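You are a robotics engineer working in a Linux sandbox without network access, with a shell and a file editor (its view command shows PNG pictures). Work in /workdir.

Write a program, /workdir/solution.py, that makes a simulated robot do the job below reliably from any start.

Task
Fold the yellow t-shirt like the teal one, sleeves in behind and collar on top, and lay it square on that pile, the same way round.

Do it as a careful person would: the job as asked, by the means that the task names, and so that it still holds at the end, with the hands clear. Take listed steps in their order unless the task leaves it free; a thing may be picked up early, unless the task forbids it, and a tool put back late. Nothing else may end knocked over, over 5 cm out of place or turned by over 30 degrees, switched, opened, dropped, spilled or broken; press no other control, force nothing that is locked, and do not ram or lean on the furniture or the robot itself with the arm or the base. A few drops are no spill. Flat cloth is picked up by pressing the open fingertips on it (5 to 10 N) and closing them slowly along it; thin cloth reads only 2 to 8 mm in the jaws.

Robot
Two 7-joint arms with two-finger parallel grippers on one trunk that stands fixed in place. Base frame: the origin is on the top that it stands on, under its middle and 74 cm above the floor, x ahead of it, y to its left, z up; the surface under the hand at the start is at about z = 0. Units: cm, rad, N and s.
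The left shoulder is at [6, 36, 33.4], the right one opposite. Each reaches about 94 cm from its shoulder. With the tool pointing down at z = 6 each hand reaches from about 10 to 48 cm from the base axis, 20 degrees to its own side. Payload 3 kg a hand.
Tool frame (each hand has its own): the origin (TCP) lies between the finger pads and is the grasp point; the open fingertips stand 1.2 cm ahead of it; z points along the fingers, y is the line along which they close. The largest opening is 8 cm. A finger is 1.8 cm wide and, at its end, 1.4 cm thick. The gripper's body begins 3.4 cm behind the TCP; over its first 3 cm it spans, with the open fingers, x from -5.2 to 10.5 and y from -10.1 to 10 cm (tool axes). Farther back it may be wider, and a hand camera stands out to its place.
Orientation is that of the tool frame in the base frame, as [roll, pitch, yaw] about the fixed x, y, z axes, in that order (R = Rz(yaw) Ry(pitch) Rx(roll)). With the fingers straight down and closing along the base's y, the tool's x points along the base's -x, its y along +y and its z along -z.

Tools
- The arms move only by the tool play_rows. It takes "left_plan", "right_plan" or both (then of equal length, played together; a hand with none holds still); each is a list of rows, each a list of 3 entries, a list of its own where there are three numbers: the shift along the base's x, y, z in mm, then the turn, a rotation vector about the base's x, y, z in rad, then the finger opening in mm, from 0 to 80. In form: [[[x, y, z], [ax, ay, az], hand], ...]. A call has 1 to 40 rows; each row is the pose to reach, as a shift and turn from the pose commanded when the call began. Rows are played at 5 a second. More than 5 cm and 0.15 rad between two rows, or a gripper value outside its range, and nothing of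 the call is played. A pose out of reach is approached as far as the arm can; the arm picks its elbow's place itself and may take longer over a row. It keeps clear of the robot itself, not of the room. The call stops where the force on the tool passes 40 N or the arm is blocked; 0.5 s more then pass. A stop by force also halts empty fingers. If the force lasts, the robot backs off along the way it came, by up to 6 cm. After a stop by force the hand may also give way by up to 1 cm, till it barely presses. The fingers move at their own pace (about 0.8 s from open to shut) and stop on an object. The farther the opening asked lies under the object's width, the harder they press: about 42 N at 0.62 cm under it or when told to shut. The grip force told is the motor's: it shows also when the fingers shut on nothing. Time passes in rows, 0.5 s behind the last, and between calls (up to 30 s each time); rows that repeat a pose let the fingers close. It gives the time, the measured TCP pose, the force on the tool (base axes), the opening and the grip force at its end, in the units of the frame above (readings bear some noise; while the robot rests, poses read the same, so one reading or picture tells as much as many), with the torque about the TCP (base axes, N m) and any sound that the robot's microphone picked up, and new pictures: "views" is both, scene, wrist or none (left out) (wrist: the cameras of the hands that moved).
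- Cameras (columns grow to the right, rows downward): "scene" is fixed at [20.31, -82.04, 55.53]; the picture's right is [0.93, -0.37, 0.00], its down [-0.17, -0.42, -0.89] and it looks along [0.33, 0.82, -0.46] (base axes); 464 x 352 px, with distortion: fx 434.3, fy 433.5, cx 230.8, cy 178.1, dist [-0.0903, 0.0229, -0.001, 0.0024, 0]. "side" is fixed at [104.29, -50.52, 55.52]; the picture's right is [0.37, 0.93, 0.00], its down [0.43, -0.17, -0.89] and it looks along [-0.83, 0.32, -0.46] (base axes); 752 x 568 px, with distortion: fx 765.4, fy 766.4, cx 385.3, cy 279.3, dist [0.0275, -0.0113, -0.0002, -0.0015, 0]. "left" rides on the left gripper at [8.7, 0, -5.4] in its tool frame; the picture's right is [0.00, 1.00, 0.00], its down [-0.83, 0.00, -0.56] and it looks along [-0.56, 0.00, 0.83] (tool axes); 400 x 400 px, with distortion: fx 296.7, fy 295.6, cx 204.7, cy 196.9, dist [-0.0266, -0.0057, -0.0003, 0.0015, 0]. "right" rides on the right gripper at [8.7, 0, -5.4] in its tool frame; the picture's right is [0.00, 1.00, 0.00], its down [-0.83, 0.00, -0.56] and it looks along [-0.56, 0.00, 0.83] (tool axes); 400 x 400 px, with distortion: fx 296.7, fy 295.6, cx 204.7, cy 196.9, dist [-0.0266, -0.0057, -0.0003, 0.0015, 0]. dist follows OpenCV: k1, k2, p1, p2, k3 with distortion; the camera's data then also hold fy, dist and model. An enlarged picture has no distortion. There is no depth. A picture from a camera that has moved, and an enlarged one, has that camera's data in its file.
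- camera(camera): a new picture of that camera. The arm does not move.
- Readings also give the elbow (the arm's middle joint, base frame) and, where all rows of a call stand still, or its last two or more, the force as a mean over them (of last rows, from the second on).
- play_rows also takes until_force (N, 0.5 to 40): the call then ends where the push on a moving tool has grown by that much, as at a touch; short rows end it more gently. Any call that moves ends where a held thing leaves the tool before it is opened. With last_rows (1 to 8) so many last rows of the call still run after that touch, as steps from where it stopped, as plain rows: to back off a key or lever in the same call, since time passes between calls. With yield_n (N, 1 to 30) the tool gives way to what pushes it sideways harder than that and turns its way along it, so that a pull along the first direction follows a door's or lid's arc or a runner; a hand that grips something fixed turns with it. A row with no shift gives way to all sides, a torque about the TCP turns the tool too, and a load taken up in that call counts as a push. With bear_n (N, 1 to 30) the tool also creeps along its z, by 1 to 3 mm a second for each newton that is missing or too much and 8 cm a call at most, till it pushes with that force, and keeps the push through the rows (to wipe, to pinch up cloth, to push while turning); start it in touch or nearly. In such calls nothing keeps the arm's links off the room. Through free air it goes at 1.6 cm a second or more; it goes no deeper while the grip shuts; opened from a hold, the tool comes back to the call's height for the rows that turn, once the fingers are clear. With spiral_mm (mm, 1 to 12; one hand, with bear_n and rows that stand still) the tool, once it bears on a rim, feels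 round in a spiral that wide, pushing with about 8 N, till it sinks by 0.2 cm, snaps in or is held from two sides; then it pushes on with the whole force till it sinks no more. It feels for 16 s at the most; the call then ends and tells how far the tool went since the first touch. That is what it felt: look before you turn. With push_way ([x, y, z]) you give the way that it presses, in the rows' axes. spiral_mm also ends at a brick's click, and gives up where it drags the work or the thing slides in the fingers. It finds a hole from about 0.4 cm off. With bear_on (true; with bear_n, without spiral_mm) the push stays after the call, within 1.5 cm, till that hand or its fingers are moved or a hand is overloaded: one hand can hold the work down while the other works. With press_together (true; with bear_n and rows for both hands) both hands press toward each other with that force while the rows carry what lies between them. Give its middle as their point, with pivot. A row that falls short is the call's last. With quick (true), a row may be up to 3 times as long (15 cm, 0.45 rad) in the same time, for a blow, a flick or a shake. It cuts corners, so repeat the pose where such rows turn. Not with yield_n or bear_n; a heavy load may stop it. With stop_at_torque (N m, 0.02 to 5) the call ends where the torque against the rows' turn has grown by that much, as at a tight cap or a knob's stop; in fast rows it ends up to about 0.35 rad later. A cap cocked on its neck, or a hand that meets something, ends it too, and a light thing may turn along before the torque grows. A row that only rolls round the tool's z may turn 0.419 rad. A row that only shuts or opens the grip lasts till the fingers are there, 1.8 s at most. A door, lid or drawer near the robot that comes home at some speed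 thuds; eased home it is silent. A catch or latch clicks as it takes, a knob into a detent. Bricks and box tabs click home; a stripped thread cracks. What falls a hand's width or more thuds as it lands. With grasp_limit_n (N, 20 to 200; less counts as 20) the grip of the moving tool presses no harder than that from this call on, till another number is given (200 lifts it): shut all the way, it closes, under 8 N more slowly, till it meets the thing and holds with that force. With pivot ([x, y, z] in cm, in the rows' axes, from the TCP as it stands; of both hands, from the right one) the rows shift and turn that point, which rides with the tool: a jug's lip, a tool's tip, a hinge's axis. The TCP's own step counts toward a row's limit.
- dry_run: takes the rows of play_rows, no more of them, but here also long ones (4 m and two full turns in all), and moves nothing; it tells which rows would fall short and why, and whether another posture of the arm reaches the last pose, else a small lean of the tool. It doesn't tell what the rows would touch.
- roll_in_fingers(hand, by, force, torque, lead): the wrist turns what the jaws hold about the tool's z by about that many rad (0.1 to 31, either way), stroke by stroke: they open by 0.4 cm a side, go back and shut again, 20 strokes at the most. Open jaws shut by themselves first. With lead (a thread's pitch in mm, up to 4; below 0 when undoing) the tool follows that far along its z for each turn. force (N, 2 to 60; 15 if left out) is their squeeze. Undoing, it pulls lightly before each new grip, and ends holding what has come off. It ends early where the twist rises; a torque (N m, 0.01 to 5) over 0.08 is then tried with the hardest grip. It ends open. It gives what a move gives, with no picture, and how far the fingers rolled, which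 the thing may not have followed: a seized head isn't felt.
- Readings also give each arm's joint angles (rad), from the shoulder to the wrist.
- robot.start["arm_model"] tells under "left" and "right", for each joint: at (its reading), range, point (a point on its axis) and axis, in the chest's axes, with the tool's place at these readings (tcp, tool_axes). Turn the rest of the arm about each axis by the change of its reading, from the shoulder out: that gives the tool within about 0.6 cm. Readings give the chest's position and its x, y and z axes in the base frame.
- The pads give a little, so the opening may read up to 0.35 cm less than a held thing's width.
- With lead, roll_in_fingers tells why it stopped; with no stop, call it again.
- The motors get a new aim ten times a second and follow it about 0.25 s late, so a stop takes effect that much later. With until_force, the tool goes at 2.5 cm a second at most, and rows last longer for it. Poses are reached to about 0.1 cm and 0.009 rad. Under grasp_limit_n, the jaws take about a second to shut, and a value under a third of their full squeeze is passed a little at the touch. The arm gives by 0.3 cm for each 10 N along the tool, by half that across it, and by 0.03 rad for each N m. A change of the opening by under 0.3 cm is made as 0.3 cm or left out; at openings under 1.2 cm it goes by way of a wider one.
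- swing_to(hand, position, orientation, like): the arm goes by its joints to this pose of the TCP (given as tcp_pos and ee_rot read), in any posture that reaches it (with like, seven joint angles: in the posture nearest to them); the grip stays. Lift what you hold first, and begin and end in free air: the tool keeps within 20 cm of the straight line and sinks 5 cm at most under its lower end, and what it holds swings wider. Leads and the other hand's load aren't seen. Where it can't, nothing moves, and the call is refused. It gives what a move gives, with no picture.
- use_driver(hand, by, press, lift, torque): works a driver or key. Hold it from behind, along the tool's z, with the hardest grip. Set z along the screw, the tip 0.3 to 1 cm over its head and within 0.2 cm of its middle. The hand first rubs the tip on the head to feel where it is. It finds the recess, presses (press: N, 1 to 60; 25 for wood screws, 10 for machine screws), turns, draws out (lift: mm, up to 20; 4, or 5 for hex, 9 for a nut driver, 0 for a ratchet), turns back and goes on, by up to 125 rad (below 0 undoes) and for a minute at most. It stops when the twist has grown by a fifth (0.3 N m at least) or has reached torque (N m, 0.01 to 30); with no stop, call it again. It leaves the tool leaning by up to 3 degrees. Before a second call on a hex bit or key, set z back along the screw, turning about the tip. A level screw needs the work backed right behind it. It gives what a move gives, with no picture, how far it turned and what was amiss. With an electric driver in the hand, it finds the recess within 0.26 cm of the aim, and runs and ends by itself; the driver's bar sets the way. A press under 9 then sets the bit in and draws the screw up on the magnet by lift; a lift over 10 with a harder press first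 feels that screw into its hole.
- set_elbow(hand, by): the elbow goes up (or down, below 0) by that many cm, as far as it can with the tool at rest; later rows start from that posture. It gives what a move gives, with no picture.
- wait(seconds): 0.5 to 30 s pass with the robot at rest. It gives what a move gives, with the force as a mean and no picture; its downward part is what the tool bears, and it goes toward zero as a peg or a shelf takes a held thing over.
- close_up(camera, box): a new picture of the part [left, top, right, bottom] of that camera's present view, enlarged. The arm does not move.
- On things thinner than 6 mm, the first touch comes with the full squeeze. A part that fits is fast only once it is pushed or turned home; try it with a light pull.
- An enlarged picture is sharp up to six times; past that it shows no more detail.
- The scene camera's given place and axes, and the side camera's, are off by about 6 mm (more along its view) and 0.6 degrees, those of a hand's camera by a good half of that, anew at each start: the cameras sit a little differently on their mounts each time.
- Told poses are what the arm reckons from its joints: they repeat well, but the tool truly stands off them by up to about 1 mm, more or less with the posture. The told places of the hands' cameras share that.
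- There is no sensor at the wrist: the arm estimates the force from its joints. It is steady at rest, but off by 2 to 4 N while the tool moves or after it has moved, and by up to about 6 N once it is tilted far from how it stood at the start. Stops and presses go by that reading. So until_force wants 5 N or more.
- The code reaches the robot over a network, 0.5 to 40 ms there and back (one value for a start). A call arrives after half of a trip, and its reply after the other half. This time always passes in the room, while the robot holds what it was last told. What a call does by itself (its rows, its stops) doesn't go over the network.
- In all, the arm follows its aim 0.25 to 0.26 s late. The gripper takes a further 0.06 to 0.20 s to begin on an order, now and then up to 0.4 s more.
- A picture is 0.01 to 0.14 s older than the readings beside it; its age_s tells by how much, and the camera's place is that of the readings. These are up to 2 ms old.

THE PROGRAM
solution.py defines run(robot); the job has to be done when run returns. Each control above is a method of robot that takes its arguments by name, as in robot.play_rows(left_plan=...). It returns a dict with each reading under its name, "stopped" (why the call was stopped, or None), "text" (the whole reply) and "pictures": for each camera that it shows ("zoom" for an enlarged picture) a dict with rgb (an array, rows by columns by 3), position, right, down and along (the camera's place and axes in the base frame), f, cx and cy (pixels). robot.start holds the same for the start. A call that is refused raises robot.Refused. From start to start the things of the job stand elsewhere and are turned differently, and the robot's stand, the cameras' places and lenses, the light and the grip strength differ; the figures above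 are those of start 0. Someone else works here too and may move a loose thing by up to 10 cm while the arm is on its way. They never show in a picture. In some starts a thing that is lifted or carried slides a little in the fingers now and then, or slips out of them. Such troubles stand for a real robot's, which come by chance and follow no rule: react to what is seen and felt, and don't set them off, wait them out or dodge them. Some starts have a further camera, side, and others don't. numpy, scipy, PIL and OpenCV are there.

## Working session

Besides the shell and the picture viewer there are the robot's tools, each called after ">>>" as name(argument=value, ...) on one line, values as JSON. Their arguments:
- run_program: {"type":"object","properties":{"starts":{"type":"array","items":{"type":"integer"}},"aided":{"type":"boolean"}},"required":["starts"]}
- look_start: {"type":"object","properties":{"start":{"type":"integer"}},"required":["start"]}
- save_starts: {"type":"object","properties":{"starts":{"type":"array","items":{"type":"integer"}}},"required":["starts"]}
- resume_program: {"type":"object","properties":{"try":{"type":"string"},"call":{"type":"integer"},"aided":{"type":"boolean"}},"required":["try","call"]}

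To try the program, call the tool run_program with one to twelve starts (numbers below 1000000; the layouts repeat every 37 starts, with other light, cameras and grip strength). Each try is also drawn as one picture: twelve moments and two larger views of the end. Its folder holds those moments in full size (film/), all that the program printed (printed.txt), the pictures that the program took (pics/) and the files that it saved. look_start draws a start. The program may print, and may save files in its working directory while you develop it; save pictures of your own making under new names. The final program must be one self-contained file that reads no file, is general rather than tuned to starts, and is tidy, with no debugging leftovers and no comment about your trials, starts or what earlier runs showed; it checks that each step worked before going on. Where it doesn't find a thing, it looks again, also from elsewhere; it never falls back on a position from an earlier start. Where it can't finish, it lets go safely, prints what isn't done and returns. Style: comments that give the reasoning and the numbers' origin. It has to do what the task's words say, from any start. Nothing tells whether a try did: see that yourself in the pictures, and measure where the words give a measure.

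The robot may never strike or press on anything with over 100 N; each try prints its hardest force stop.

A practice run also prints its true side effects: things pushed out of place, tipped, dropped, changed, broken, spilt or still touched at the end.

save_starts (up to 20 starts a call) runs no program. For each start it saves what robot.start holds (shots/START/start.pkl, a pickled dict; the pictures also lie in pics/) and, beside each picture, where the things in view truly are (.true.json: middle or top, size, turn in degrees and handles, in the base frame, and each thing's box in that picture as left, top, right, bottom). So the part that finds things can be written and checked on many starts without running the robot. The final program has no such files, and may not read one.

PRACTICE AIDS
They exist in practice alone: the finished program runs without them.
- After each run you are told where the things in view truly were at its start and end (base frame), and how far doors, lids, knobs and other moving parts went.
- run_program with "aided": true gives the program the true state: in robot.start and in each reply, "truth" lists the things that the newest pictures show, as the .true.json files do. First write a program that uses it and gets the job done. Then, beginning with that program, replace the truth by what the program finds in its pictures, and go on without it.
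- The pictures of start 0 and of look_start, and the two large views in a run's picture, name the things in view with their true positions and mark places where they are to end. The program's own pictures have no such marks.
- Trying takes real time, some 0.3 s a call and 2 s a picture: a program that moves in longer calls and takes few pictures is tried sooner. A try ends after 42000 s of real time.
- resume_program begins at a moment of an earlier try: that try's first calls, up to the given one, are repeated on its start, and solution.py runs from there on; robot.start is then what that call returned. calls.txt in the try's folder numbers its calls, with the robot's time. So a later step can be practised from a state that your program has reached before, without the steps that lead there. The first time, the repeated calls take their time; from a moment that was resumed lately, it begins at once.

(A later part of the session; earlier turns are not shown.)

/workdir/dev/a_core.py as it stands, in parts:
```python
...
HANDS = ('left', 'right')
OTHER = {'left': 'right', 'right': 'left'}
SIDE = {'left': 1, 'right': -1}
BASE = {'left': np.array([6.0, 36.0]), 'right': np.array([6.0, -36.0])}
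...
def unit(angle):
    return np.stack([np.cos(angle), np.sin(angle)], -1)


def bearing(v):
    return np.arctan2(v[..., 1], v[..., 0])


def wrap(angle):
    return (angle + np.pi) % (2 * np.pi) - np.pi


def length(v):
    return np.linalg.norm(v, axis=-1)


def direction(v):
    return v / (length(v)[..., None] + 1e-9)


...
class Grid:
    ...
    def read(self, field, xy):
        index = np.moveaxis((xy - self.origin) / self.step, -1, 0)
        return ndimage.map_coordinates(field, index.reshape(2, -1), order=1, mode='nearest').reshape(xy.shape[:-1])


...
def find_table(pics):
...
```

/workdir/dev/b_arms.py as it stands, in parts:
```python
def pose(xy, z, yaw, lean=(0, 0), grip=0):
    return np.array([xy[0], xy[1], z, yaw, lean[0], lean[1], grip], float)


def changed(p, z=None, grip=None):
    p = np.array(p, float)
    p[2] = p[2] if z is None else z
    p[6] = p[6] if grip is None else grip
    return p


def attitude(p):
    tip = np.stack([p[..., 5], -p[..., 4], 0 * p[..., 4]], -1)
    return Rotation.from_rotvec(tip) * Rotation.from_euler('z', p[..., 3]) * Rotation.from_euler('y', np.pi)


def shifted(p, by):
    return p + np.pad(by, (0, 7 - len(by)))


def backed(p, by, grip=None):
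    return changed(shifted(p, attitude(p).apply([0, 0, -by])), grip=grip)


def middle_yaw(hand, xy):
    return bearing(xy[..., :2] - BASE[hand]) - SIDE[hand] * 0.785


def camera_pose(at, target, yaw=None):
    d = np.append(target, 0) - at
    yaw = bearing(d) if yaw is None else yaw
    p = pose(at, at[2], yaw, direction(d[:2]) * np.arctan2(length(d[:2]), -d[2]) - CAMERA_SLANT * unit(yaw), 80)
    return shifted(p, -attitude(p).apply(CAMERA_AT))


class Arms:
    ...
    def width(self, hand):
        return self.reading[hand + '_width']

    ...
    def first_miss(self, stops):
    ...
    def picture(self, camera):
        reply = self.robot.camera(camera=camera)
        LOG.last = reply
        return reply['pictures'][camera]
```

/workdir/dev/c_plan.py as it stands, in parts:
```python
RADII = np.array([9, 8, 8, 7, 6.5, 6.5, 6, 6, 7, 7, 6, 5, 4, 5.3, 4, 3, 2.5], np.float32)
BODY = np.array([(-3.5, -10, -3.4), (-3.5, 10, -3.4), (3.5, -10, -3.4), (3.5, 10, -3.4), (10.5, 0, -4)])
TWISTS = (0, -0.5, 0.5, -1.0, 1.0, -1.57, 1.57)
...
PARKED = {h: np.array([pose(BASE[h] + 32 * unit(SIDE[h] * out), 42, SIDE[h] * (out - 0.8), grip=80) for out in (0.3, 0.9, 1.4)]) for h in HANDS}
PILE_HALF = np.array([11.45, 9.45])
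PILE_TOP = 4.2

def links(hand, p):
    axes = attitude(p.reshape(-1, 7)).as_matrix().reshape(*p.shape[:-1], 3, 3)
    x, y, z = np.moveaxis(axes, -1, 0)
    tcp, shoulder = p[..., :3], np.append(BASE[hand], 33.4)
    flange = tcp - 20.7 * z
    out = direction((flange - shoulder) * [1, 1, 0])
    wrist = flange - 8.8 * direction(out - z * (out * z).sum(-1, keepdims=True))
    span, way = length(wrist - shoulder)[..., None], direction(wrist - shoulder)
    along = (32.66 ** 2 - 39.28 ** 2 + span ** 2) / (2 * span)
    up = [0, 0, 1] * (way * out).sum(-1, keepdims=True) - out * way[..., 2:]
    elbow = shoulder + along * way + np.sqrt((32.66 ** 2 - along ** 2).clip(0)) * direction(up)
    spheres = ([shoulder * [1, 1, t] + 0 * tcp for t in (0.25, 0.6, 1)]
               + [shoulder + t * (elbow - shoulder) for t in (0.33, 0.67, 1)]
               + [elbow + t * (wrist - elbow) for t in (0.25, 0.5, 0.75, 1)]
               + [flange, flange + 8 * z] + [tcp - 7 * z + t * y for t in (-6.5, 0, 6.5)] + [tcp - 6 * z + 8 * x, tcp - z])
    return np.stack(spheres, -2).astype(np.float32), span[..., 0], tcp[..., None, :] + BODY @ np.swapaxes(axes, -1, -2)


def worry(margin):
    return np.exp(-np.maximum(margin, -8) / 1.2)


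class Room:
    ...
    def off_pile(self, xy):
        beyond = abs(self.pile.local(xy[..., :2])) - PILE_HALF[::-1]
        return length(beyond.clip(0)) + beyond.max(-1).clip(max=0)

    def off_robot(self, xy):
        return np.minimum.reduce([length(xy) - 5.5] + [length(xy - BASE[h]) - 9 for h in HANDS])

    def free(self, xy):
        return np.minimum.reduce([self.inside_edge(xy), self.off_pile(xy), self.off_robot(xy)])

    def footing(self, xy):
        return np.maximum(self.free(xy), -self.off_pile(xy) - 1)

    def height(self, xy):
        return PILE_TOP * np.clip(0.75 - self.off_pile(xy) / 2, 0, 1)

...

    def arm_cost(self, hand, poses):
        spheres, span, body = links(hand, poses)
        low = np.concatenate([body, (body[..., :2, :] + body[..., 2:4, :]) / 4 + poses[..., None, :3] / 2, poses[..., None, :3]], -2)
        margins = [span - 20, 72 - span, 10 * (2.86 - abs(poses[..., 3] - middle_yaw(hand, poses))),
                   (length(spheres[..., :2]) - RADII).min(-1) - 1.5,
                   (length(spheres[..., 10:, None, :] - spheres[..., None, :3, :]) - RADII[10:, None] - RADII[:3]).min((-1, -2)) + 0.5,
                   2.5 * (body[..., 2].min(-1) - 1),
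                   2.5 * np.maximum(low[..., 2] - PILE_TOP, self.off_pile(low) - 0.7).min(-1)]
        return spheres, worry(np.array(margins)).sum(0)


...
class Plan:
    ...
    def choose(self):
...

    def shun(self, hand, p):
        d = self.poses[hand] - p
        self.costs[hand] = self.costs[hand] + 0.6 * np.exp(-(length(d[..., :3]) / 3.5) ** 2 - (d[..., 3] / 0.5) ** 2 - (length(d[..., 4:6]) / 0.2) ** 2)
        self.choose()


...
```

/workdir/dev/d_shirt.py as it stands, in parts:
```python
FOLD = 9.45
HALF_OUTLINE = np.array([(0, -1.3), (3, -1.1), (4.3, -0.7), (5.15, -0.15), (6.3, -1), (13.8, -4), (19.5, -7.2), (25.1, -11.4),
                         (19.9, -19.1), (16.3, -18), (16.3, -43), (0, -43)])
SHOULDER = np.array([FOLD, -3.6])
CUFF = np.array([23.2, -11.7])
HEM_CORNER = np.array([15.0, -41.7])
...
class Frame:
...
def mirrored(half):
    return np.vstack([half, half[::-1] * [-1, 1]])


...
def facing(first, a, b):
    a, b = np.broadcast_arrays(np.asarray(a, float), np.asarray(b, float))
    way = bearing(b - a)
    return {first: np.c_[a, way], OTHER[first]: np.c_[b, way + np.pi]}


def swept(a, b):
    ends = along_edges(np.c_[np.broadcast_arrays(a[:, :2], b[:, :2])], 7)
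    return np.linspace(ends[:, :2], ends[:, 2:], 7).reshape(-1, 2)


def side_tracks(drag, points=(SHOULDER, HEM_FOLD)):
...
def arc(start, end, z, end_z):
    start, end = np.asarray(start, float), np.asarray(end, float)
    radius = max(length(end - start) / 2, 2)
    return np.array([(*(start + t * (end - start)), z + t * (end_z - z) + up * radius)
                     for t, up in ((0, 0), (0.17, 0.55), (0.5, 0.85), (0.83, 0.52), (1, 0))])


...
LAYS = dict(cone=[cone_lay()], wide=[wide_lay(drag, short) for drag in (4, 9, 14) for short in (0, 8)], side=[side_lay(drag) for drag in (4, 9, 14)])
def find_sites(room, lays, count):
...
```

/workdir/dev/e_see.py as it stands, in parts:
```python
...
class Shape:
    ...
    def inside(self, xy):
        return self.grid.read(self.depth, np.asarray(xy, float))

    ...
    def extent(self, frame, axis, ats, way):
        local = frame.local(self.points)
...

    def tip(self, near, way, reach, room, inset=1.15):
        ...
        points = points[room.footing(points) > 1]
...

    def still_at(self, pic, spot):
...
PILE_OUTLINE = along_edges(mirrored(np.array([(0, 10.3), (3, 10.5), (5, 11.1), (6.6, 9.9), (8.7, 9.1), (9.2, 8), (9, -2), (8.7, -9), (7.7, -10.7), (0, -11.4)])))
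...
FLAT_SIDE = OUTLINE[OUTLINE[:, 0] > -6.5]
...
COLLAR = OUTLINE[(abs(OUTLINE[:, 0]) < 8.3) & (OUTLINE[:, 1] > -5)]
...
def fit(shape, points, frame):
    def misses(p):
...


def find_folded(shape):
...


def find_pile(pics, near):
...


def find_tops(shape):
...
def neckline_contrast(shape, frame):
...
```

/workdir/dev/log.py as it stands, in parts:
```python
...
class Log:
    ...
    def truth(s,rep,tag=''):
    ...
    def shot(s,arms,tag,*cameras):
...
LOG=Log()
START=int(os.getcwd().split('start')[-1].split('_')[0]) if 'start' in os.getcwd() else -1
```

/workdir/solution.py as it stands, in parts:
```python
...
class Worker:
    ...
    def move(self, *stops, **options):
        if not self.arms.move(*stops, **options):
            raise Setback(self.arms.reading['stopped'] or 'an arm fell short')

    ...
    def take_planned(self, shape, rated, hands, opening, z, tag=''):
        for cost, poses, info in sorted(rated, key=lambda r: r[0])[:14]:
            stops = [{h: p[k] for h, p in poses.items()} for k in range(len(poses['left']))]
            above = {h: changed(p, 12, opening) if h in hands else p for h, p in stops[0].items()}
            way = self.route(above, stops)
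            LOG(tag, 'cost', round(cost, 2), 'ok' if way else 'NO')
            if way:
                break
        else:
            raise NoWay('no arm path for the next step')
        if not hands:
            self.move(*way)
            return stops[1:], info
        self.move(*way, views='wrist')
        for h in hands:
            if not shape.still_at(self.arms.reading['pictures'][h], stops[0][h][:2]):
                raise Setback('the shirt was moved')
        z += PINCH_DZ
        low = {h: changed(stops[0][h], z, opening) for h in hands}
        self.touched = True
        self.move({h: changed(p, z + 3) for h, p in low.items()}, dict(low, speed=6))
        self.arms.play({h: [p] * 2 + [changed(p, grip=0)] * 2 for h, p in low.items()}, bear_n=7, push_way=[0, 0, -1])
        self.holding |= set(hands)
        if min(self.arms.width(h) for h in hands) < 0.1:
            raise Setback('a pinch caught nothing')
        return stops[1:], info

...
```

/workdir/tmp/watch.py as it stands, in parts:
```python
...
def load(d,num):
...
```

```bash
cd /workdir && cat > dev/f_moves.py <<'E'


class Setback(Exception):
    pass


class NoWay(Setback):
    pass


def at_speed(stops, speed):
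    return [dict(stop, speed=speed) for stop in stops]


def spaced(stop, more):
    return {h: shifted(stop[h], more / 2 * direction((stop[h] - stop[OTHER[h]])[:2])) for h in HANDS}


def carried(hand, a0, b0, a, b):
    t = np.array([0.08, 0.35, 0.7, 1])
    d0, d1 = (SIDE[hand] * (p - q)[:2] for p, q in ((a0, b0), (a[0], b[0])))
    turn0, turn1 = (np.pi / 2 + wrap(bearing(d) - np.pi / 2) for d in (d0, d1))
    half = SIDE[hand] * min(length(a0 - b0), length(d1)) / 2 * unit(turn0 + t * (turn1 - turn0))
    middle = (np.outer(1 - t, a0 + b0) + np.outer(t, a[0] + b[0]))[:, :2] / 2
    z = np.maximum(a[0, 2] * np.array([0.42, 0.8, 1, 1]), max(a0[2], b0[2]))
    return np.vstack([a0, np.c_[middle + half, z], a]), np.vstack([b0, np.c_[middle - half, z], b])


class Worker:
    def __init__(self, robot):
        self.arms = Arms(robot)
        self.holding = set()
        self.room = None
        self.empty_pinches = 0

    def move(self, *stops, **options):
        if not self.arms.move(*stops, **options):
            raise Setback(self.arms.reading['stopped'] or 'an arm fell short')
        if any(self.arms.width(h) < 0.08 for h in self.holding):
            raise Setback('the cloth slipped out of the fingers')

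    def swing(self, goal):
        todo = list(goal)
        for _ in range(2):
            todo = [h for h in todo if not self.arms.swing(h, goal[h])]
        if todo and len(goal) == 2:
            first, second = todo[0], OTHER[todo[0]]
            if any(self.arms.swing(second, p) for p in PARKED[second]):
                todo = [h for h in (first, second) if not self.arms.swing(h, goal[h])]
        return todo

    def look(self, target):
        for ahead, apart in ((15, 27), (22, 32), (12, 38)):
            if not self.swing({h: camera_pose(np.array([0.5 * target[0] + ahead, 0.6 * target[1] + apart * SIDE[h], 56]), target) for h in HANDS}):
                break
        return [self.arms.picture(h) for h in HANDS]

    def watch(self, hand, target, height):
        offsets = np.vstack([[0, 0], *(r * unit(np.arange(6) * np.pi / 3) for r in (11, 22))])
        eyes = np.array([(*(target + offset), height) for offset in offsets for _ in range(5)])
        poses = np.array([camera_pose(eye, target, middle_yaw(hand, target) + 0.9 * (k % 5 - 2)) for k, eye in enumerate(eyes)])
        spheres, cost = self.room.arm_cost(hand, poses)
        theirs = links(OTHER[hand], self.arms.now(OTHER[hand]))[0]
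        seen = np.c_[target + np.vstack([[0, 0], 13 * unit(np.arange(6) * np.pi / 3)]), np.zeros(7)]
        sight = np.linspace(eyes[:, None], seen, 8).transpose(1, 0, 2, 3).reshape(len(eyes), -1, 1, 3)
        cost += worry(gaps(spheres, theirs) - 2) + 0.5 * worry((length(sight - theirs) - RADII).min((1, 2)) / 2)
        cost += 0.015 * length(eyes[:, :2] - target) + 0.03 * abs(poses[:, 3] - self.arms.now(hand)[3])
        if not any(self.arms.swing(hand, p) for p in poses[np.argsort(cost)[:8]]):
            raise NoWay('no way to a place to look from')
        return [self.arms.picture(hand)]

    def first_clash(self, stops):
        steps, ends = self.arms.steps(stops)
        poses = {h: np.array([step.get(h, self.arms.now(h)) for step in steps]) for h in HANDS}
        meet = gaps(*(links(h, poses[h])[0] for h in HANDS), first=11) < 0
        for hands, bad in [(HANDS, meet)] + [([h], self.room.headroom(poses[h]) < 0) for h in steps[0]]:
            if bad[2:].any():
                LOG('   clash', hands, 'stop', int(np.searchsorted(ends, 2 + bad[2:].argmax())))
                return hands, int(np.searchsorted(ends, 2 + bad[2:].argmax()))
        return None

    def approach(self, plans, opening):
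        swings = 0
        for _ in range(70):
            plan = min(plans, key=lambda p: p.cost)
            first = plan.stops[0]
            apart = spaced(first, 2 * max(0, 27 - length((first['left'] - first['right'])[:2])) ** 0.75)
            ready = {h: backed(apart[h], 17) if h in plan.pinching else first[h] for h in HANDS if h not in self.holding}
            miss = None
            if any(length((self.arms.now(h) - p)[:3]) > 12 or abs((self.arms.now(h) - p)[3]) > 1.1 for h, p in ready.items()):
                swings += 1
                if swings > 6:
                    break
                refused = self.swing(ready)
                miss = refused and (refused, 0)
            stops = [{h: stop[h] for h in plan.moving} for stop in plan.stops]
            hover = {h: backed(p, 9, opening) if h in plan.pinching else p for h, p in stops[0].items()}
            miss = miss or self.first_clash([hover, *stops]) or self.arms.first_miss([hover, *stops])
            if not miss:
                LOG('plan cost', plan.cost, 'extra', plan.extra, 'tries', _, 'swings', swings)
                return plan, hover, stops
            for hand, other_plan in itertools.product(miss[0], plans):
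                other_plan.shun(hand, [plan.stops[max(miss[1] - back, 0)][hand] for back in (1, 2)])
        raise NoWay('the arms have no way for the next step')

    def take(self, shape, plans, opening=30, thickness=0.0):
        plan, hover, stops = self.approach(plans, opening)
        if plan.pinching:
            self.move(hover, views='wrist')
            if not all(shape.still_at(self.arms.reading['pictures'][h], stops[0][h][:2]) for h in plan.pinching):
                raise Setback('the shirt has been moved')
            low = {h: shifted(changed(p, grip=opening), [0, 0, 0.25 + thickness + 0.5 * length(p[4:6])]) for h, p in stops[0].items() if h in plan.pinching}
            shut = {h: changed(p, grip=0) for h, p in low.items()}
            self.move({h: backed(p, 2.5) for h, p in low.items()}, dict(low, speed=6))
            self.arms.move(low, low, shut, shut, bear_n=7, push_way=[0, 0, -1])
            self.holding |= set(plan.pinching)
            self.empty_pinches = self.empty_pinches + 1 if any(self.arms.width(h) < 0.1 for h in low) else 0
            if self.empty_pinches:
                raise Setback('a pinch caught nothing')
        return stops[1:], plan.note

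    def release(self, hands, opening=32):
        self.holding -= set(hands)
        if hands:
            opened = {h: changed(self.arms.now(h), grip=opening) for h in hands}
            self.arms.move(opened, {h: backed(p, 4) for h, p in opened.items()}, {h: backed(p, 12, 80) for h, p in opened.items()})

    def carry_and_lay(self, stops, feel=0.0):
        if feel:
            self.move(*stops[:4])
            self.arms.move(dict(spaced(stops[4], feel), speed=2.5), until_force=6)
            lacking = length((stops[4]['left'] - stops[4]['right'])[:2]) + feel - length((self.arms.now('left') - self.arms.now('right'))[:2])
            LOG('stretch lacking', lacking)
            stops = [spaced(stop, -max(lacking, 0)) for stop in stops]
            LOG.shot(self.arms, 'HANG', 'scene')
        else:
            self.move(*stops[:3], stops[4])
            LOG.shot(self.arms, 'HANG', 'scene')
        self.move(*at_speed(stops[5:7], 22), *at_speed(stops[7:], 11))
        let_go = [self.arms.now(h)[:2] for h in HANDS]
        self.release(HANDS)
        return let_go
E
python - <<'E'
import re
p='/workdir/dev/c_plan.py'; s=open(p).read()
s=s.replace('''    def arm_cost(self, hand, poses):
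        spheres, span, body = links(hand, poses)
        low = np.concatenate([body, (body[..., :2, :] + body[..., 2:4, :]) / 4 + poses[..., None, :3] / 2, poses[..., None, :3]], -2)
''','''    def headroom(self, poses):
        axes = attitude(poses.reshape(-1, 7)).as_matrix().reshape(*poses.shape[:-1], 3, 3)
        body = poses[..., None, :3] + BODY @ np.swapaxes(axes, -1, -2)
        return np.minimum(body[..., 2] - 0.5, np.maximum(body[..., 2] - PILE_TOP, self.off_pile(body) - 0.5)).min(-1)

    def arm_cost(self, hand, poses):
        spheres, span = links(hand, poses)
''')
s=s.replace('''                   2.5 * (body[..., 2].min(-1) - 1),
                   2.5 * np.maximum(low[..., 2] - PILE_TOP, self.off_pile(low) - 0.7).min(-1)]''','''                   3 * self.headroom(poses)]''')
s=s.replace('''    axes = attitude(p.reshape(-1, 7)).as_matrix().reshape(*p.shape[:-1], 3, 3)
    x, y, z = np.moveaxis(axes, -1, 0)''','''    x, y, z = np.moveaxis(tool_axes(p), -1, 0)''')
s=s.replace('''        axes = attitude(poses.reshape(-1, 7)).as_matrix().reshape(*poses.shape[:-1], 3, 3)
        body = poses[..., None, :3] + BODY @ np.swapaxes(axes, -1, -2)''','''        body = poses[..., None, :3] + BODY @ np.swapaxes(tool_axes(poses), -1, -2)''')
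s=s.replace(''', span[..., 0], tcp[..., None, :] + BODY @ np.swapaxes(axes, -1, -2)''',''', span[..., 0]


def gaps(a, b, first=0):
    return (length(a[..., first:, None, :] - b[..., None, first:, :]) - RADII[first:, None] - RADII[first:]).min((-1, -2))''')
s=s.replace('''def links(hand, p):''','''def tool_axes(p):
    return attitude(p.reshape(-1, 7)).as_matrix().reshape(*p.shape[:-1], 3, 3)


def links(hand, p):''')
s=s.replace('''BODY = np.array([(-3.5, -10, -3.4), (-3.5, 10, -3.4), (3.5, -10, -3.4), (3.5, 10, -3.4), (10.5, 0, -4)])''',
'''BODY = np.array([(x, y, -3.4) for x in (-3.2, 3.2) for y in (-10, -5, 0, 5, 10)] + [(10.5, 0, -4)])''')
s=s.replace('''    def shun(self, hand, p):
        d = self.poses[hand] - p
        self.costs[hand] = self.costs[hand] + 0.6 * np.exp(-(length(d[..., :3]) / 3.5) ** 2 - (d[..., 3] / 0.5) ** 2 - (length(d[..., 4:6]) / 0.2) ** 2)
        self.choose()''','''    def shun(self, hand, poses):
        for p, weight in zip(poses, (0.8, 0.25)):
            d = self.poses[hand] - p
            self.costs[hand] += weight * np.exp(-(length(d[..., :3]) / 3.5) ** 2 - (d[..., 3] / 0.5) ** 2 - (length(d[..., 4:6]) / 0.2) ** 2)
        self.choose()''')
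open(p,'w').write(s)
E
cat > dev/g_job.py <<'E'


class Job(Worker):
    def __init__(self, robot):
        super().__init__(robot)
        self.stage, self.centre, self.heading, self.berth = 'open', None, 0.0, None
        self.known_sites, self.let_go = {}, []
        self.shakes = self.side_lays = 0

    def sites(self, kind, hand):
        if kind not in self.known_sites:
            self.known_sites[kind] = find_sites(self.room, LAYS[kind], dict(cone=10, wide=18, side=30)[kind])
            LOG('sites', kind, {h: [round(float(s.total), 1) for s in v[:3]] for h, v in self.known_sites[kind].items()})
        return self.known_sites[kind][hand]

    def survey(self):
        self.swing({h: camera_pose(np.array([33, 24 * SIDE[h], 72]), [40, 24 * SIDE[h]]) for h in HANDS})
        pics = [self.arms.picture(h) for h in HANDS]
        LOG.truth(LOG.last, 'SURVEY')
        pile = min((find_pile([pic], (35, 28 * SIDE[h])) for h, pic in zip(HANDS, pics)), key=lambda f: f[0])[1]
        self.room = Room(*find_table(pics), pile)
        LOG('room', self.room.edges, pile.origin, round(np.degrees(pile.angle)))
        shape = max((Shape(pics, (35, y), self.cloth_height) for y in (-20, 25)), key=lambda s: s.area)
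        self.centre = shape.points.mean(0)
        return shape

    def cloth_height(self, xy):
        return self.room.height(xy) + dict(strip=1.0, packet=1.5, placed=1.2).get(self.stage, 0.5)

    def see_shirt(self):
        for _ in range(2):
            shape = Shape(self.look(self.centre), self.centre, self.cloth_height)
            LOG.truth(LOG.last, 'LOOK ' + self.stage)
            if shape.area < 100:
                return self.survey()
            before, self.centre = self.centre, shape.points.mean(0)
            if length(self.centre - before) < 15:
                break
        LOG('area', round(shape.area), 'red', len(shape.red))
        return shape

    def inset(self, usual):
        return usual + 0.5 * min(self.empty_pinches, 3)

    def carry_plan(self, hand, grips, tracks, cost, note, **options):
        a, b = carried(hand, *grips, *tracks)
        cost += 0.3 * worry(self.room.off_robot(swept(a[1:5], b[1:5])).min()) + 0.003 * length(a[4] - a[1])
        return Plan(self.room, facing(hand, a, b), [h for h in HANDS if h not in self.holding], cost, note, **options)

    def shake_out(self, shape, spot, heading, by_hem=False):
        plans = []
        for holder in self.holding or HANDS:
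            sleeve_hand = OTHER[holder] if by_hem else holder
            later = sum(min([site.total for site in self.sites(kind, sleeve_hand)] + [20]) for kind in ('wide', 'side'))
            for site in self.sites('cone', holder)[:6]:
                high, low = site.frame(site.lay.a[:2])
                middle = [middle_yaw(holder, xy) for xy in (spot, high)]
                h0, h1 = middle + wrap(np.array([heading, site.frame.angle + np.pi]) - middle)
                track = [(*spot, h0), (*(spot + 0.15 * (high - spot))[:2], max(24, spot[2]), h0), (*(spot + high)[:2] / 2, 50, (h0 + h1) / 2),
                         (*high[:2], 55, h1), (*low, h1)]
                plans.append(Plan(self.room, {holder: track}, {holder} - self.holding, site.cost + 0.5 * later, (site.frame, sleeve_hand),
                                  (0,) if self.holding else TWISTS[:5] + (np.pi,)))
        stops, (frame, sleeve_hand) = self.take(shape, plans, 28, 0.1)
        self.stage, self.centre, self.let_go = 'open', frame([0, 15]), []
        self.shakes, self.side_lays = self.shakes + 1, 0
        self.move(*stops)

        holder, = self.holding
        held = self.arms.now(holder)[:3]
        shape = Shape(self.watch(OTHER[holder], frame([0, 6]), 40), frame([0, 6]), self.cloth_height)
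        LOG.truth(LOG.last, 'WATCH cone')
        points = shape.grid.xy[shape.depth > self.inset(1.0)]
        points = points[(length(points - frame([0, 4])) < 20) & (self.room.footing(points) > 1)]
        if not len(points):
            raise Setback('the trailing tip is out of reach')
        grips = {holder: held, OTHER[holder]: self.room.spot(points[length(points - held[:2]).argmax()])}
        plans = [self.carry_plan(sleeve_hand, (grips[sleeve_hand], grips[OTHER[sleeve_hand]]), map(site.frame, (site.lay.a, site.lay.b)), site.cost, site)
                 for site in self.sites('wide', sleeve_hand)]
        stops, site = self.take(shape, plans)
        LOG('WIDE', site.frame.origin, round(np.degrees(site.frame.angle)), 'sleeve hand', sleeve_hand, 'laycost', site.lay.cost)
        self.centre = site.frame([0, -15])
        self.let_go = self.carry_and_lay(stops, feel=2.0)

    def side_grips(self, shape, top, corners):
        folded = shape.inside(top([13, -6.5])) < 0
        x = FOLD - 1.3 * folded
        shoulder = top([x, np.clip(shape.extent(top, 1, [x], 1)[0], -4, -1) - self.inset(1.4)])
        expected = top([FOLD if folded else 16.3, -43])
        clean = [c for c in corners if c.flaw < 0.8 and length(c.apex - expected) < 6 and not folded]
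        if clean:
            across, along = sorted(clean[0].edges, key=lambda edge: edge @ top.axes[0])
            hem_x = HEM_X
            hem = clean[0].apex + (16.3 - hem_x) * across + self.inset(1.4) * along
            span = length(hem - shoulder) + STRETCH
        else:
            near = [tip for tip in self.let_go if length(tip - expected) < 15] + [expected]
            hem = shape.tip(near[0], top.axes[0] - top.axes[1], 7, self.room, self.inset(1.15))
            hem_x, span = FOLD if folded else HEM_CORNER[0], 38.3
        if hem is None or min(self.room.footing(shoulder), self.room.footing(hem)) < 0.7:
            return None
        points = [SHOULDER, (hem_x, SHOULDER[1] - np.sqrt(span ** 2 - (hem_x - FOLD) ** 2))]
        LOG('  side', top.sign, 'clean', bool(clean), 'folded', folded, 'chord', length(hem - shoulder), 'seen', top.local(shoulder), top.local(hem))
        return (self.room.spot(shoulder), self.room.spot(hem)), points, 0 if clean else 2 if folded else 1

    def lay_on_side(self, shape, tops, corners):
        options = []
        for flaw, top in tops:
            found = self.side_grips(shape, top, corners)
            if not found:
                continue
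            grips, points, rough = found
            face_up = self.face_up(shape, top)
            for hand in HANDS:
                if direction(grips[0] - grips[1])[1] * SIDE[hand] < -0.75:
                    continue
                for site in self.sites('side', hand):
                    flips = site.frame.sign != top.sign
                    further = 1 if face_up != flips else 2 if not flips or rough == 2 else 0.7 * rough
                    cost = site.cost + 0.8 * further + 1.2 * rough + 2 * flaw
                    options.append((cost - site.cost + site.total, hand, grips, points, cost, (site, rough, flips and rough < 2)))
        plans = [self.carry_plan(hand, grips, map(note[0].frame, side_tracks(note[0].lay.drag, points)), cost, note, twist_cost=0.4)
                 for _, hand, grips, points, cost, note in sorted(options, key=lambda o: o[0])[:36]]
        if not plans:
            raise NoWay('no shoulder and hem to take')
        stops, (site, rough, flap_on_top) = self.take(shape, plans)
        self.berth, self.centre, self.stage = site.frame, site.frame([-3, -20]), 'side' if flap_on_top else 'open'
        self.side_lays += 1
        LOG('SIDE berth', site.frame([0, -21.5]), round(np.degrees(site.frame.angle)), site.frame.sign, 'drag', site.lay.drag, 'rough', rough, 'flap on top', flap_on_top)
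        self.let_go = self.carry_and_lay(stops, feel=0.8 if rough else 0)

    def face_up(self, shape, top):
        contrast = neckline_contrast(shape, top)
        LOG('  face', contrast, len(shape.red))
        return contrast > 0.025 or len(shape.red) > 25

    def open_out(self, shape):
        tops = find_tops(shape)
        corners = [c for c in shape.corners() if all(length(c.apex - top(CUFF)) > 11 for _, top in tops)]
        LOG('tops', [(round(f, 2), t.sign) for f, t in tops], 'corners', [(round(float(c.flaw), 2), c.apex.round(1).tolist()) for c in corners[:4]])
        if tops and self.side_lays < 6:
            try:
                return self.lay_on_side(shape, tops, corners)
            except NoWay as why:
                LOG('NoWay', why)
        lobes = shape.lobes()
        if not self.shakes:
            lobes = sorted((lobe for lobe in lobes[1:] if lobe[0] > 0.8 * lobes[1][0]), key=lambda lobe: length(lobe[1] - lobes[0][1])) + lobes
        grips = [(c.apex + self.inset(1.3) * sum(c.edges), bearing(sum(c.edges)), True) for c in corners if c.flaw < 0.8]
        grips += [(top(CUFF), bearing(top([0, -25]) - top(CUFF)), False) for flaw, top in tops if flaw < 0.37]
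        grips += [(spot + self.inset(0) * unit(heading), heading, False) for _, spot, heading in lobes]
        for spot, heading, by_hem in [grip for grip in grips if self.room.footing(grip[0]) > 1.2][:4]:
            try:
                LOG('CONE', spot, 'by hem', by_hem)
                return self.shake_out(shape, self.room.spot(spot), heading, by_hem)
            except NoWay:
                if self.holding:
                    raise
        raise Setback('no part of the shirt is in reach')

    def both_ways(self, a, b):
        return [Plan(self.room, facing(hand, a, b), twist_cost=0.3) for hand in HANDS]

    def fold_far_side(self, shape):
        far = [top for flaw, top in find_tops(shape) if top.sign != self.berth.sign and flaw < 0.45]
        if not far or self.face_up(shape, far[0]):
            return False
        flaw, frame = fit(shape, FLAT_SIDE, far[0])
        near = -shape.extent(frame, 0, np.arange(-39, -5, 3), -1)
        bottom = shape.extent(frame, 1, np.arange(-6, 14, 3), -1)
        cuff = shape.tip(far[0](CUFF), frame.axes[0] + 0.15 * frame.axes[1], 3.5, self.room, self.inset(1.15))
        hem = shape.tip(frame(HEM_CORNER), frame.axes[0] - frame.axes[1], 6, self.room, self.inset(1.15))
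        worst = max(flaw / 0.45, abs(near - FOLD).max() / 1.5, abs(bottom + 43).max() / 2)
        LOG('half-laid flaw', flaw, 'worst', worst, 'near', near.round(1), 'bottom', bottom.round(1), 'far', shape.extent(frame, 0, np.arange(-39, -20, 3), 1).round(1))
        if cuff is None or hem is None or worst > 1 + 0.25 * max(self.side_lays - 1, 0):
            return False
        tracks = []
        for spot, edge, end_z in ((cuff, near[-4:].mean(), 3.5), (hem, near[:4].mean(), 3.0)):
            (x, y), z = frame.local(spot), self.room.spot(spot)[2]
            fold = FOLD + 0.4 + 0.7 * (FOLD - edge)
            tracks.append(frame(arc((x, y), (2 * fold - x - 0.5 * (z - 1.5), y), z, end_z)))
        stops, _ = self.take(shape, self.both_ways(*tracks), 28)
        self.stage, self.centre, self.heading = 'strip', frame([0, -21]), frame.angle
        self.move(*at_speed(stops, 14))
        self.release(HANDS)
        return True

    def box(self, shape):
        middle, _, degrees = cv2.minAreaRect(shape.outline.astype(np.float32))
        return Frame(middle, min(np.radians(degrees + 90 * np.arange(4)), key=lambda a: abs(wrap(a - self.heading))))

    def fold_in_half(self, shape):
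        frame = self.box(shape)
        ys = np.arange(-17, 16, 3.0)
        slope, shift = np.polyfit(ys, (shape.extent(frame, 0, ys, 1) + shape.extent(frame, 0, ys, -1)) / 2, 1)
        frame = Frame(frame([shift, 0]), frame.angle - np.arctan(slope))
        frame = Frame(frame([0, shape.extent(frame, 1, [0], 1)[0] + 1.3]), frame.angle)
        flaw, collar = fit(shape, COLLAR, frame)
        ys = np.arange(-39, -5, 3)
        edges = np.array([way * shape.extent(frame, 0, ys, way) for way in (1, -1)])
        xs = np.array([1, -1]) * (edges[:, 0].mean() - self.inset(1.6)) + (edges[0, 0] - edges[1, 0]) / 2
        bottom = shape.extent(frame, 1, xs, -1)
        LOG('strip collar', flaw, frame.local(collar.origin), wrap(collar.angle - frame.angle), 'edges', edges.round(1), 'bottom', bottom)
        if flaw > 0.4 or abs(frame.local(collar.origin)[0]) > 2 or abs(edges - FOLD).max() > 2.5 or abs(bottom + 43).max() > 4:
            return False
        tracks = []
        for x, y in zip(xs, bottom + self.inset(1.6)):
            tracks.append(frame(arc((x, y), (x, min(-2 * 22.9 - y, -2.5 - self.inset(1.6))), 1.5, 4.2)))
        stops, _ = self.take(shape, self.both_ways(*tracks), 34, 0.3)
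        self.stage, self.centre, self.heading = 'packet', frame([0, -11]), frame.angle
        self.move(*at_speed(stops, 16))
        self.release(HANDS)
        return True

    def transfer(self, shape):
        flaw, frame = fit(shape, PILE_OUTLINE, self.box(shape))
        local = frame.local(shape.outline)
        size = np.ptp(local, axis=0)
        LOG('packet flaw', flaw, 'size', size, 'min', local.min(0), 'widths',
            (shape.extent(frame, 0, range(-9, 9, 3), 1) - shape.extent(frame, 0, range(-9, 9, 3), -1)).round(1))
        if abs(size - 2 * PILE_HALF[::-1]).max() > 4.5:
            return False
        hand = min(HANDS, key=lambda h: length(self.room.pile.origin - BASE[h]))
        self.swing({OTHER[hand]: PARKED[OTHER[hand]][0]})
        flaw, pile = find_pile(self.watch(hand, self.room.pile.origin, 46), self.room.pile.origin)
        LOG.truth(LOG.last, 'WATCH pile')
        LOG('pile', flaw, pile and (pile.origin.round(1), round(np.degrees(pile.angle), 1)))
        pile = self.room.pile = pile if flaw < 0.5 else self.room.pile
        opening, inset, drag, last_z = TRANSFER
        grip = shape.extent(frame, 1, [0], -1)[0] + self.inset(inset)
        hang = local[:, 1].max() - grip
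        lift = frame([(0, grip, 1.5), (0, grip + 3, 13), (0, grip + 10, 31)])
        lay = pile([(0, grip + y, PILE_TOP + z) for y, z in ((hang + drag + 3, hang + 5), (0.5 * (hang + drag), 0.5 * hang + 1.5), (4, 6), (0, last_z))])
        plans = []
        for turn in wrap(pile.angle + np.pi - frame.angle) + 2 * np.pi * np.array([-1, 0, 1]):
            way = [np.append(lift[-1] + t * (lay[0] - lift[-1]), frame.angle + t * turn) for t in (0.33, 0.67)]
            track = np.vstack([np.c_[lift, [frame.angle] * 3], way, np.c_[lay, [frame.angle + turn] * 4]])
            plans += [Plan(self.room, {hand: track}, [hand], abs(tilt) + 0.05 * abs(turn), (turn, tilt), (np.pi / 2, -np.pi / 2), 0, [(tilt, 0)])
                      for tilt in (0, 0.2, -0.2, -0.35, -0.55) if abs(turn) < 5.5]
        stops, note = self.take(shape, plans, opening, 1.0)
        LOG('TRANSFER', np.array(note), TRANSFER)
        self.stage, self.centre = 'placed', pile.origin
        self.move(*at_speed(stops[:2], 16), *at_speed(stops[2:5], 20))
        LOG.shot(self.arms, 'HANG', 'scene', hand)
        self.move(*at_speed(stops[5:6], 15), *at_speed(stops[6:], 11))
        LOG.shot(self.arms, 'DOWN', hand)
        self.release([hand], opening)
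        shape = Shape(self.watch(hand, pile.origin, 46), pile.origin, PILE_TOP + 1.2)
        LOG.truth(LOG.last, 'WATCH END')
        local = pile.local(shape.outline)
        LOG('placed', local.min(0), local.max(0), 'fit', [(round(f, 2), pile.local(t.origin).round(1).tolist(), round(float(wrap(t.angle - pile.angle)), 2)) for f, t in find_folded(shape)[:2]])
        return True

    def recover(self):
        self.holding = {h for h in self.holding if self.arms.width(h) > 0.08}
        high = [h for h in self.holding if self.arms.now(h)[2] > 12]
        keeper = max(high, key=lambda h: self.room.free(self.arms.now(h)[:2]), default=None)
        self.release([h for h in HANDS if h != keeper and self.arms.grip[h] < 50])
        if keeper:
            now = self.arms.now(keeper)
            self.shake_out(None, now[:3], now[3])

    def run(self):
        shape = self.survey()
        steps = dict(side=self.fold_far_side, strip=self.fold_in_half, packet=self.transfer)
        setbacks = 0
        while self.arms.reading['time_s'] < TIME[self.stage != 'open'] and setbacks < 8:
            try:
                if shape is None:
                    self.recover()
                elif self.stage == 'open' or not steps[self.stage](shape):
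                    self.stage = 'open'
                    self.open_out(shape)
                if self.stage == 'placed':
                    return
                shape = self.see_shirt()
            except Setback as why:
                LOG('SETBACK', why)
                setbacks, shape = setbacks + 1, None
        self.release(list(self.holding))
E
cat > dev/x7.py <<'E'


def run(robot):
    global HEM_X, STRETCH, TRANSFER, TIME
    k = STARTS.index(START) if START in STARTS else START
    HEM_X = (FOLD, FOLD, 15.0)[k % 3]
    STRETCH = (0.6, 1.2)[k // 3 % 2]
    TRANSFER = ((40, 1.3, 3, 2.8), (40, 1.3, 7, 2.8), (34, 1.0, 3, 2.4), (46, 1.5, 5, 3.2))[k % 4]
    TIME = (290, 370)
    LOG('variant', HEM_X, STRETCH, TRANSFER)
    try:
        Job(robot).run()
    except Exception:
        import traceback
        LOG('FAILED', traceback.format_exc()[-900:])


STARTS = []
E
cat > build.sh <<'E'
#!/bin/sh
cd /workdir; cat dev/a_core.py dev/log.py dev/b_arms.py dev/c_plan.py dev/d_shirt.py dev/e_see.py dev/f_moves.py dev/g_job.py > solution.py
for f in "$@"; do cat dev/$f.py >> solution.py; done
E
cat > dev/air.py <<'E'


# ---- practice only: a virtual shirt, to test the arms' motions without waking the cloth ----
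import sys
def _stack():
    fr=sys._getframe(1); names={}
    while fr: names.setdefault(fr.f_code.co_name,fr.f_locals); fr=fr.f_back
    return names
class Virtual:
    poly=None; red=None; n=0; job=None
def _pic(arms,h):
    p=arms.now(h); M=attitude(p).as_matrix(); room=Virtual.job.room
    c=dict(position=p[:3]+M@[8.7,0,-5.4],right=M@[0,1,0],down=M@[-.829,0,-.56],along=M@[-.56,0,.829],f=296.7,cx=200,cy=200)
    v,u=np.indices((400,400)); d=c['along']+((u-c['cx'])/c['f'])[...,None]*c['right']+((v-c['cy'])/c['f'])[...,None]*c['down']
    im=np.zeros((400,400,3),np.uint8); im[:]=(90,120,95)
    def fill(poly,z,col,where=None):
        Q=(c['position']+d*((z-c['position'][2])/np.minimum(d[...,2:],-1e-3)))[...,:2]
        m=np.zeros((1000,1000),np.uint8); cv2.fillPoly(m,[np.int32(np.round((np.array(poly)+90)*5*8))],1,shift=3)
        q=((Q+90)*5).astype(np.float32); hit=cv2.remap(m,q[...,0],q[...,1],cv2.INTER_NEAREST)>0
        if where: hit&=where(Q)
        im[hit]=col
    fill(room.pile(PILE_OUTLINE),3.8,(40,120,125))
    for poly,col in ((Virtual.poly,(190,160,50)),(Virtual.red,(200,40,30))):
        if poly is not None:
            fill(poly,0.6,col,lambda Q:room.off_pile(Q)>-0.5); fill(poly,4.7,col,lambda Q:room.off_pile(Q)<1)
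    return dict(c,rgb=im)
_picture,_release,_width,_survey=Arms.picture,Worker.release,Arms.width,Job.survey
def picture(self,camera):
    if Virtual.poly is None: return _picture(self,camera)
    LOG.last={}; names=_stack()
    if 'shake_out' in names and 'watch' in names:
        Virtual.poly,Virtual.red=names['shake_out']['frame']([(-5,0),(5,2),(4,30),(-4,30)]),None
    return _pic(self,camera)
def release(self,hands,opening=32):
    _release(self,hands,opening); names=_stack(); H=HALF_OUTLINE; V=Virtual
    if 'recover' in names or V.poly is None: return
    red=[(-2,-12),(2,-12),(2,-16),(-2,-16)]; V.red=None
    if 'shake_out' in names:
        site=names['shake_out']['site']; f=site.frame; V.n+=1; short=site.lay.a[0,1]+32+(14-0)*0
        short=site.lay.pinches[0,1]+26
        if START%3==0 and V.n==1: V.poly=f([(-16,-30+short),(16,-30+short),(16,-14),(23,1),(-23,1),(-16,-14)])
        else:
            pts=np.r_[H[6:0:-1],H[:10]*[-1,1]]-[4,-27]; pts=np.c_[pts@[0.785,0.62],short-pts@[-0.62,0.785]]
            V.poly=f(np.r_[[(24.5,1),(24.5,-3)],pts[1:],[(-24.5,-1),(-24.5,1)]]); V.up=START%2==0
            if V.up: V.red=f([(3,-10),(7,-10),(7,-6),(3,-6)])
    elif 'lay_on_side' in names:
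        F=self.berth; V.poly=F(np.r_[H*[-1,1],[(9.45,-43),(9.45,-2.2)],H[4::-1]]); V.up=V.up!=names['lay_on_side']['flap_on_top']
        if V.up: V.red=F(red)
    elif 'fold_far_side' in names:
        V.poly=names['fold_far_side']['frame'](mirrored(np.r_[H[:5],[(9.45,-2.2),(9.45,-43)]]))
    elif 'fold_in_half' in names:
        f=names['fold_in_half']['frame']; V.poly=Frame(f([0,-11.3]),f.angle)(PILE_OUTLINE)
    elif 'transfer' in names: V.poly=self.room.pile(PILE_OUTLINE)
def survey(self):
    if Virtual.poly is not None: return Shape(self.look(self.centre),self.centre,0.5)
    shape=_survey(self); Virtual.job=self
    if hasattr(self.arms.robot,'mock'): Virtual.poly=shape.outline; return shape
    c=shape.points.mean(0); h=min(HANDS,key=lambda h:length(c-BASE[h])); room=self.room
    self.swing({OTHER[h]:PARKED[OTHER[h]][0]}); yaw=middle_yaw(h,c)
    self.arms.swing(h,pose(c,20,yaw)); self.arms.move({h:pose(c,6,yaw,grip=80)},{h:pose(c,2.5,yaw,grip=80),'speed':8},{h:pose(c,2.5,yaw)})
    k=np.argmin(room.edges-c@room.ways.T+100*((room.ways@(c-BASE[h]))<0)+100*(room.ways@(room.pile.origin-c)>15)); out=c+room.ways[k]*(room.edges[k]-c@room.ways[k]+20)
    self.arms.move({h:pose(c,30,yaw)},{h:pose(out,30,yaw)},{h:pose(out,30,yaw,grip=80)}); self.arms.reading=self.arms.robot.wait(seconds=1)
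    LOG('DROPPED'); Virtual.poly=shape.outline
    return shape
Arms.picture,Worker.release,Job.survey=picture,release,survey
Arms.width=lambda self,h:max(_width(self,h),0.3)
Shape.still_at=lambda *a:True
Log.shot=lambda *a:None
E
cat > tmp/mock.py <<'E'
import sys,os,pickle,time,numpy as np,cv2
from scipy.spatial.transform import Rotation as R
sys.path.insert(0,'/workdir')
L=pickle.load(open('/workdir/tmp/layouts.pkl','rb')); L[25].update(ways=L[26]['ways'],edges=L[26]['edges'])
class Refused(Exception): pass
class Mock:
    Refused=Refused; mock=True
    def __init__(s,n,sol):
        s.sol=sol; d=pickle.load(open(f'/workdir/shots/{n%37}/start.pkl','rb')); s.l=L[n%37]; s.t=0
        s.e=s.l['edges'].copy()
        if n%37==21: s.e[2]=5
        elif s.l['pile'][1]<0: s.e[1]=120-s.e[3]
        else: s.e[2]=120-s.e[0]
        s.p={h:np.array(d[h+'_tcp_pos']) for h in('left','right')}; s.r={h:R.from_euler('xyz',d[h+'_ee_rot']) for h in s.p}; s.w={h:8.0 for h in s.p}
        s.poly=np.array(s.l['heap']['corners'])[:,:2]; s.start=d
    def pic(s,h):
        M=s.r[h].as_matrix(); c=dict(position=s.p[h]+M@[8.7,0,-5.4],right=M@[0,1,0],down=M@[-.829,0,-.56],along=M@[-.56,0,.829],f=296.7,cx=200,cy=200)
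        v,u=np.indices((400,400)); d=c['along']+((u-c['cx'])/c['f'])[...,None]*c['right']+((v-c['cy'])/c['f'])[...,None]*c['down']
        P=(c['position']+d*(-c['position'][2]/np.minimum(d[...,2:],-1e-3)))[...,:2]
        im=np.zeros((400,400,3),np.uint8); im[:]=(120,100,80); im[(P@s.l['ways'].T<s.e).all(-1)]=(90,120,95)
        def fill(poly,z,col):
            Q=(c['position']+d*((z-c['position'][2])/np.minimum(d[...,2:],-1e-3)))[...,:2]
            m=np.zeros((1600,1600),np.uint8); cv2.fillPoly(m,[np.int32(np.round((np.array(poly)+80)*10))],1)
            q=((Q+80)*10).astype(np.float32); im[cv2.remap(m,q[...,0],q[...,1],cv2.INTER_NEAREST)>0]=col
        fill(s.sol.Frame(s.l['pile'],s.l['collar'])(s.sol.PILE_OUTLINE),4,(40,120,125)); fill(s.poly,0.3,(190,160,50))
        return dict(c,rgb=im)
    def reply(s,cams=()):
        o=dict(time_s=s.t,stopped=None,text='',pictures={h:s.pic(h) for h in cams})
        for h in s.p: o.update({h+'_tcp_pos':s.p[h].round(2).tolist(),h+'_ee_rot':s.r[h].as_euler('xyz').tolist(),h+'_width':s.w[h],h+'_force':[0,0,0],h+'_elbow':[0,0,0]})
        return o
    def dry_run(s,**k):
        assert all(len(v)<=40 for v in k.values()); return dict(text='every row is in reach')
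    def camera(s,camera): return s.reply([camera])
    def wait(s,seconds): s.t+=seconds; return s.reply()
    def swing_to(s,hand,position,orientation,like): s.p[hand]=np.array(position); s.r[hand]=R.from_euler('xyz',orientation); s.t+=2; return s.reply()
    def play_rows(s,views=None,**k):
        hs=[h for h in s.p if h+'_plan' in k]
        for h in hs:
            rows=k[h+'_plan']; assert 1<=len(rows)<=40
            last=(np.zeros(3),R.identity())
            for a,b,g in rows:
                a=np.array(a)/10; b=R.from_rotvec(b); assert 0<=g<=80
                assert np.linalg.norm(a-last[0])<=5 and (b*last[1].inv()).magnitude()<=0.15,('row',a-last[0],(b*last[1].inv()).magnitude())
                last=(a,b)
            s.p[h]=s.p[h]+a; s.r[h]=b*s.r[h]; s.w[h]=max(g/10,0.4)
            if 'bear_n' in k: s.p[h][2]-=0.3
        s.t+=len(rows)*0.2+0.5+(2.5 if 'bear_n' in k else 0)
        return s.reply(hs if views in('wrist','both') else ())
def go(n):
    d=f'/workdir/tmp/mock/x_start{n}'; os.makedirs(d,exist_ok=True); os.chdir(d)
    if os.path.exists('log.txt'): os.remove('log.txt')
    sys.modules.pop('solution',None); import solution
    m=Mock(n,solution); t=time.time(); solution.run(m); print(n,'sim',round(m.t),'cpu',round(time.time()-t,1))
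if __name__=='__main__':
    for n in sys.argv[1:]: go(int(n))
E
./build.sh x7 air && OMP_NUM_THREADS=1 python tmp/mock.py 0 2 && for s in 0 2; do python tmp/lg.py tmp/mock/x_start$s | grep -vE '^m[0-9]|PICS' ; done
```

```text
0 sim 174 cpu 28.9
2 sim 140 cpu 22.2
== tmp/mock/x_start0
variant 9.45 0.6 (40,1.3,3,2.8)
room [40.0,43.0,28.0,76.0] [27.39,-47.68] 43
tops [] corners [(0.15,[51.2,-34.6]),(0.28,[59.1,-22.5]),(0.62,[34.8,-22.6]),(0.8,[41.8,-15.8])]
CONE [50.9,-32.78] by hem True
sites wide {'left': [0.1,0.1,0.2],'right': [0.0,0.0,0.1]}
sites side {'left': [0.6,0.6,0.7],'right': [0.5,0.7,0.7]}
sites cone {'left': [0.1,0.1,0.1],'right': [0.0]}
plan cost 0.37 extra 0.37 tries 0 swings 1
plan cost 0.19 extra 0.11 tries 0 swings 1
WIDE [28.75,-27.44] 230 sleeve hand left laycost 0.0
stretch lacking -0.01
area 1106 red 0
tops [] corners [(0.21,[35.8,5.8]),(0.21,[60.4,-14.7]),(0.47,[45.8,-43.0]),(0.48,[10.6,-13.4])]
CONE [35.93,3.92] by hem True
plan cost 0.3 extra 0.29 tries 0 swings 1
plan cost 0.22 extra 0.15 tries 0 swings 1
WIDE [26.02,-29.82] 200 sleeve hand right laycost 0.0
stretch lacking -0.0
area 1092 red 287
tops [(0.08,-1),(0.36,1)] corners [(1.21,[16.3,-5.9])]
  side -1 clean False folded False chord 38.03 seen [9.45,-3.42] [14.36,-41.13]
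  face 0 287
plan cost 2.78 extra 2.72 tries 0 swings 1
SIDE berth [34.0,-18.0] 310 1 drag 14 rough 1 flap on top True
stretch lacking -0.01
area 1144 red 0
  face 0 0
half-laid flaw 0.08 worst 0.18 near [9.4,9.4,9.3,9.4,9.5,9.5,9.4,9.5,9.4,9.5,9.4,9.5] bottom [-43.0,-43.0,-43.0,-43.1,-43.0,-43.1,-43.1] far [16.3,16.4,16.4,16.4,16.2,16.3,16.2]
plan cost 0.01 extra 0.0 tries 0 swings 1
area 785 red 0
strip collar 0.08 [0.04,-0.45] -0.0 edges [[9.3,9.4,9.3,9.4,9.4,9.4,9.4,9.3,9.4,9.4,9.4,9.4],[9.4,9.2,9.3,9.4,9.3,9.4,9.3,9.3,9.4,9.3,9.4,9.3]] bottom [-42.71,-42.76]
plan cost 0.55 extra 0.0 tries 0 swings 1
area 371 red 0
packet flaw 0.07 size [18.04,21.88] min [-9.0,-11.12] widths [16.9,17.4,17.5,17.6,17.8,18.0]
pile 0.06 (array([ 27.4,-47.7]),(43.2))
plan cost 0.57 extra 0.43 tries 0 swings 1
TRANSFER [-1.52,-0.35] (40,1.3,3,2.8)
placed [-9.06,-11.11] [9.0,10.78] fit [(0.06,[-0.0,0.0],0.0),(0.3,[-0.0,-0.6],3.14)]
== tmp/mock/x_start2
variant 15.0 0.6 (34,1.0,3,2.4)
room [58.0,29.0,48.0,40.0] [43.65,10.74] 133
tops [] corners [(0.22,[34.8,36.4]),(0.36,[21.8,42.8]),(0.54,[24.7,18.7]),(0.78,[17.3,24.7])]
CONE [33.0,35.84] by hem True
sites wide {'left': [1.0,1.1,1.1],'right': [1.2,1.3,1.4]}
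sites side {'left': [4.1,4.5,4.5],'right': [4.3,4.7,5.1]}
sites cone {'left': [0.1,0.1,0.2],'right': [0.2,0.2,0.4]}
plan cost 2.66 extra 2.57 tries 0 swings 1
plan cost 1.25 extra 1.13 tries 0 swings 1
WIDE [26.52,20.22] 170 sleeve hand left laycost 0.0
stretch lacking 0.01
area 1095 red 320
tops [(0.24,1),(0.33,-1)] corners [(1.0,[21.1,-4.9])]
  side 1 clean False folded False chord 37.98 seen [9.45,-3.54] [13.88,-41.26]
  face 0 320
plan cost 6.45 extra 5.99 tries 0 swings 1
SIDE berth [20.0,2.0] 100 -1 drag 14 rough 1 flap on top True
stretch lacking -0.01
area 1151 red 0
  face 0 0
half-laid flaw 0.1 worst 0.23 near [9.5,9.5,9.4,9.4,9.4,9.4,9.3,9.5,9.4,9.4,9.4,9.4] bottom [-43.1,-43.1,-43.1,-43.1,-43.2,-43.2,-43.2] far [16.4,16.3,16.5,16.3,16.4,16.6,16.2]
plan cost 0.12 extra 0.0 tries 0 swings 1
area 790 red 0
strip collar 0.07 [0.06,0.21] 0.0 edges [[9.4,9.5,9.5,9.5,9.4,9.4,9.4,9.4,9.5,9.4,9.3,9.5],[9.4,9.4,9.5,9.3,9.4,9.4,9.5,9.4,9.4,9.4,9.4,9.3]] bottom [-42.87,-42.69]
plan cost 0.87 extra 0.0 tries 0 swings 1
area 372 red 0
packet flaw 0.09 size [18.09,22.03] min [-9.08,-11.2] widths [16.8,17.5,17.7,17.8,18.0,18.1]
pile 0.07 (array([43.6,10.8]),(133.3))
plan cost 0.14 extra 0.13 tries 0 swings 1
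TRANSFER [-2.56,0.0] (34,1.0,3,2.4)
placed [-8.99,-11.12] [9.02,10.74] fit [(0.07,[0.0,0.0],0.0),(0.3,[0.1,-0.7],-3.14)]
```

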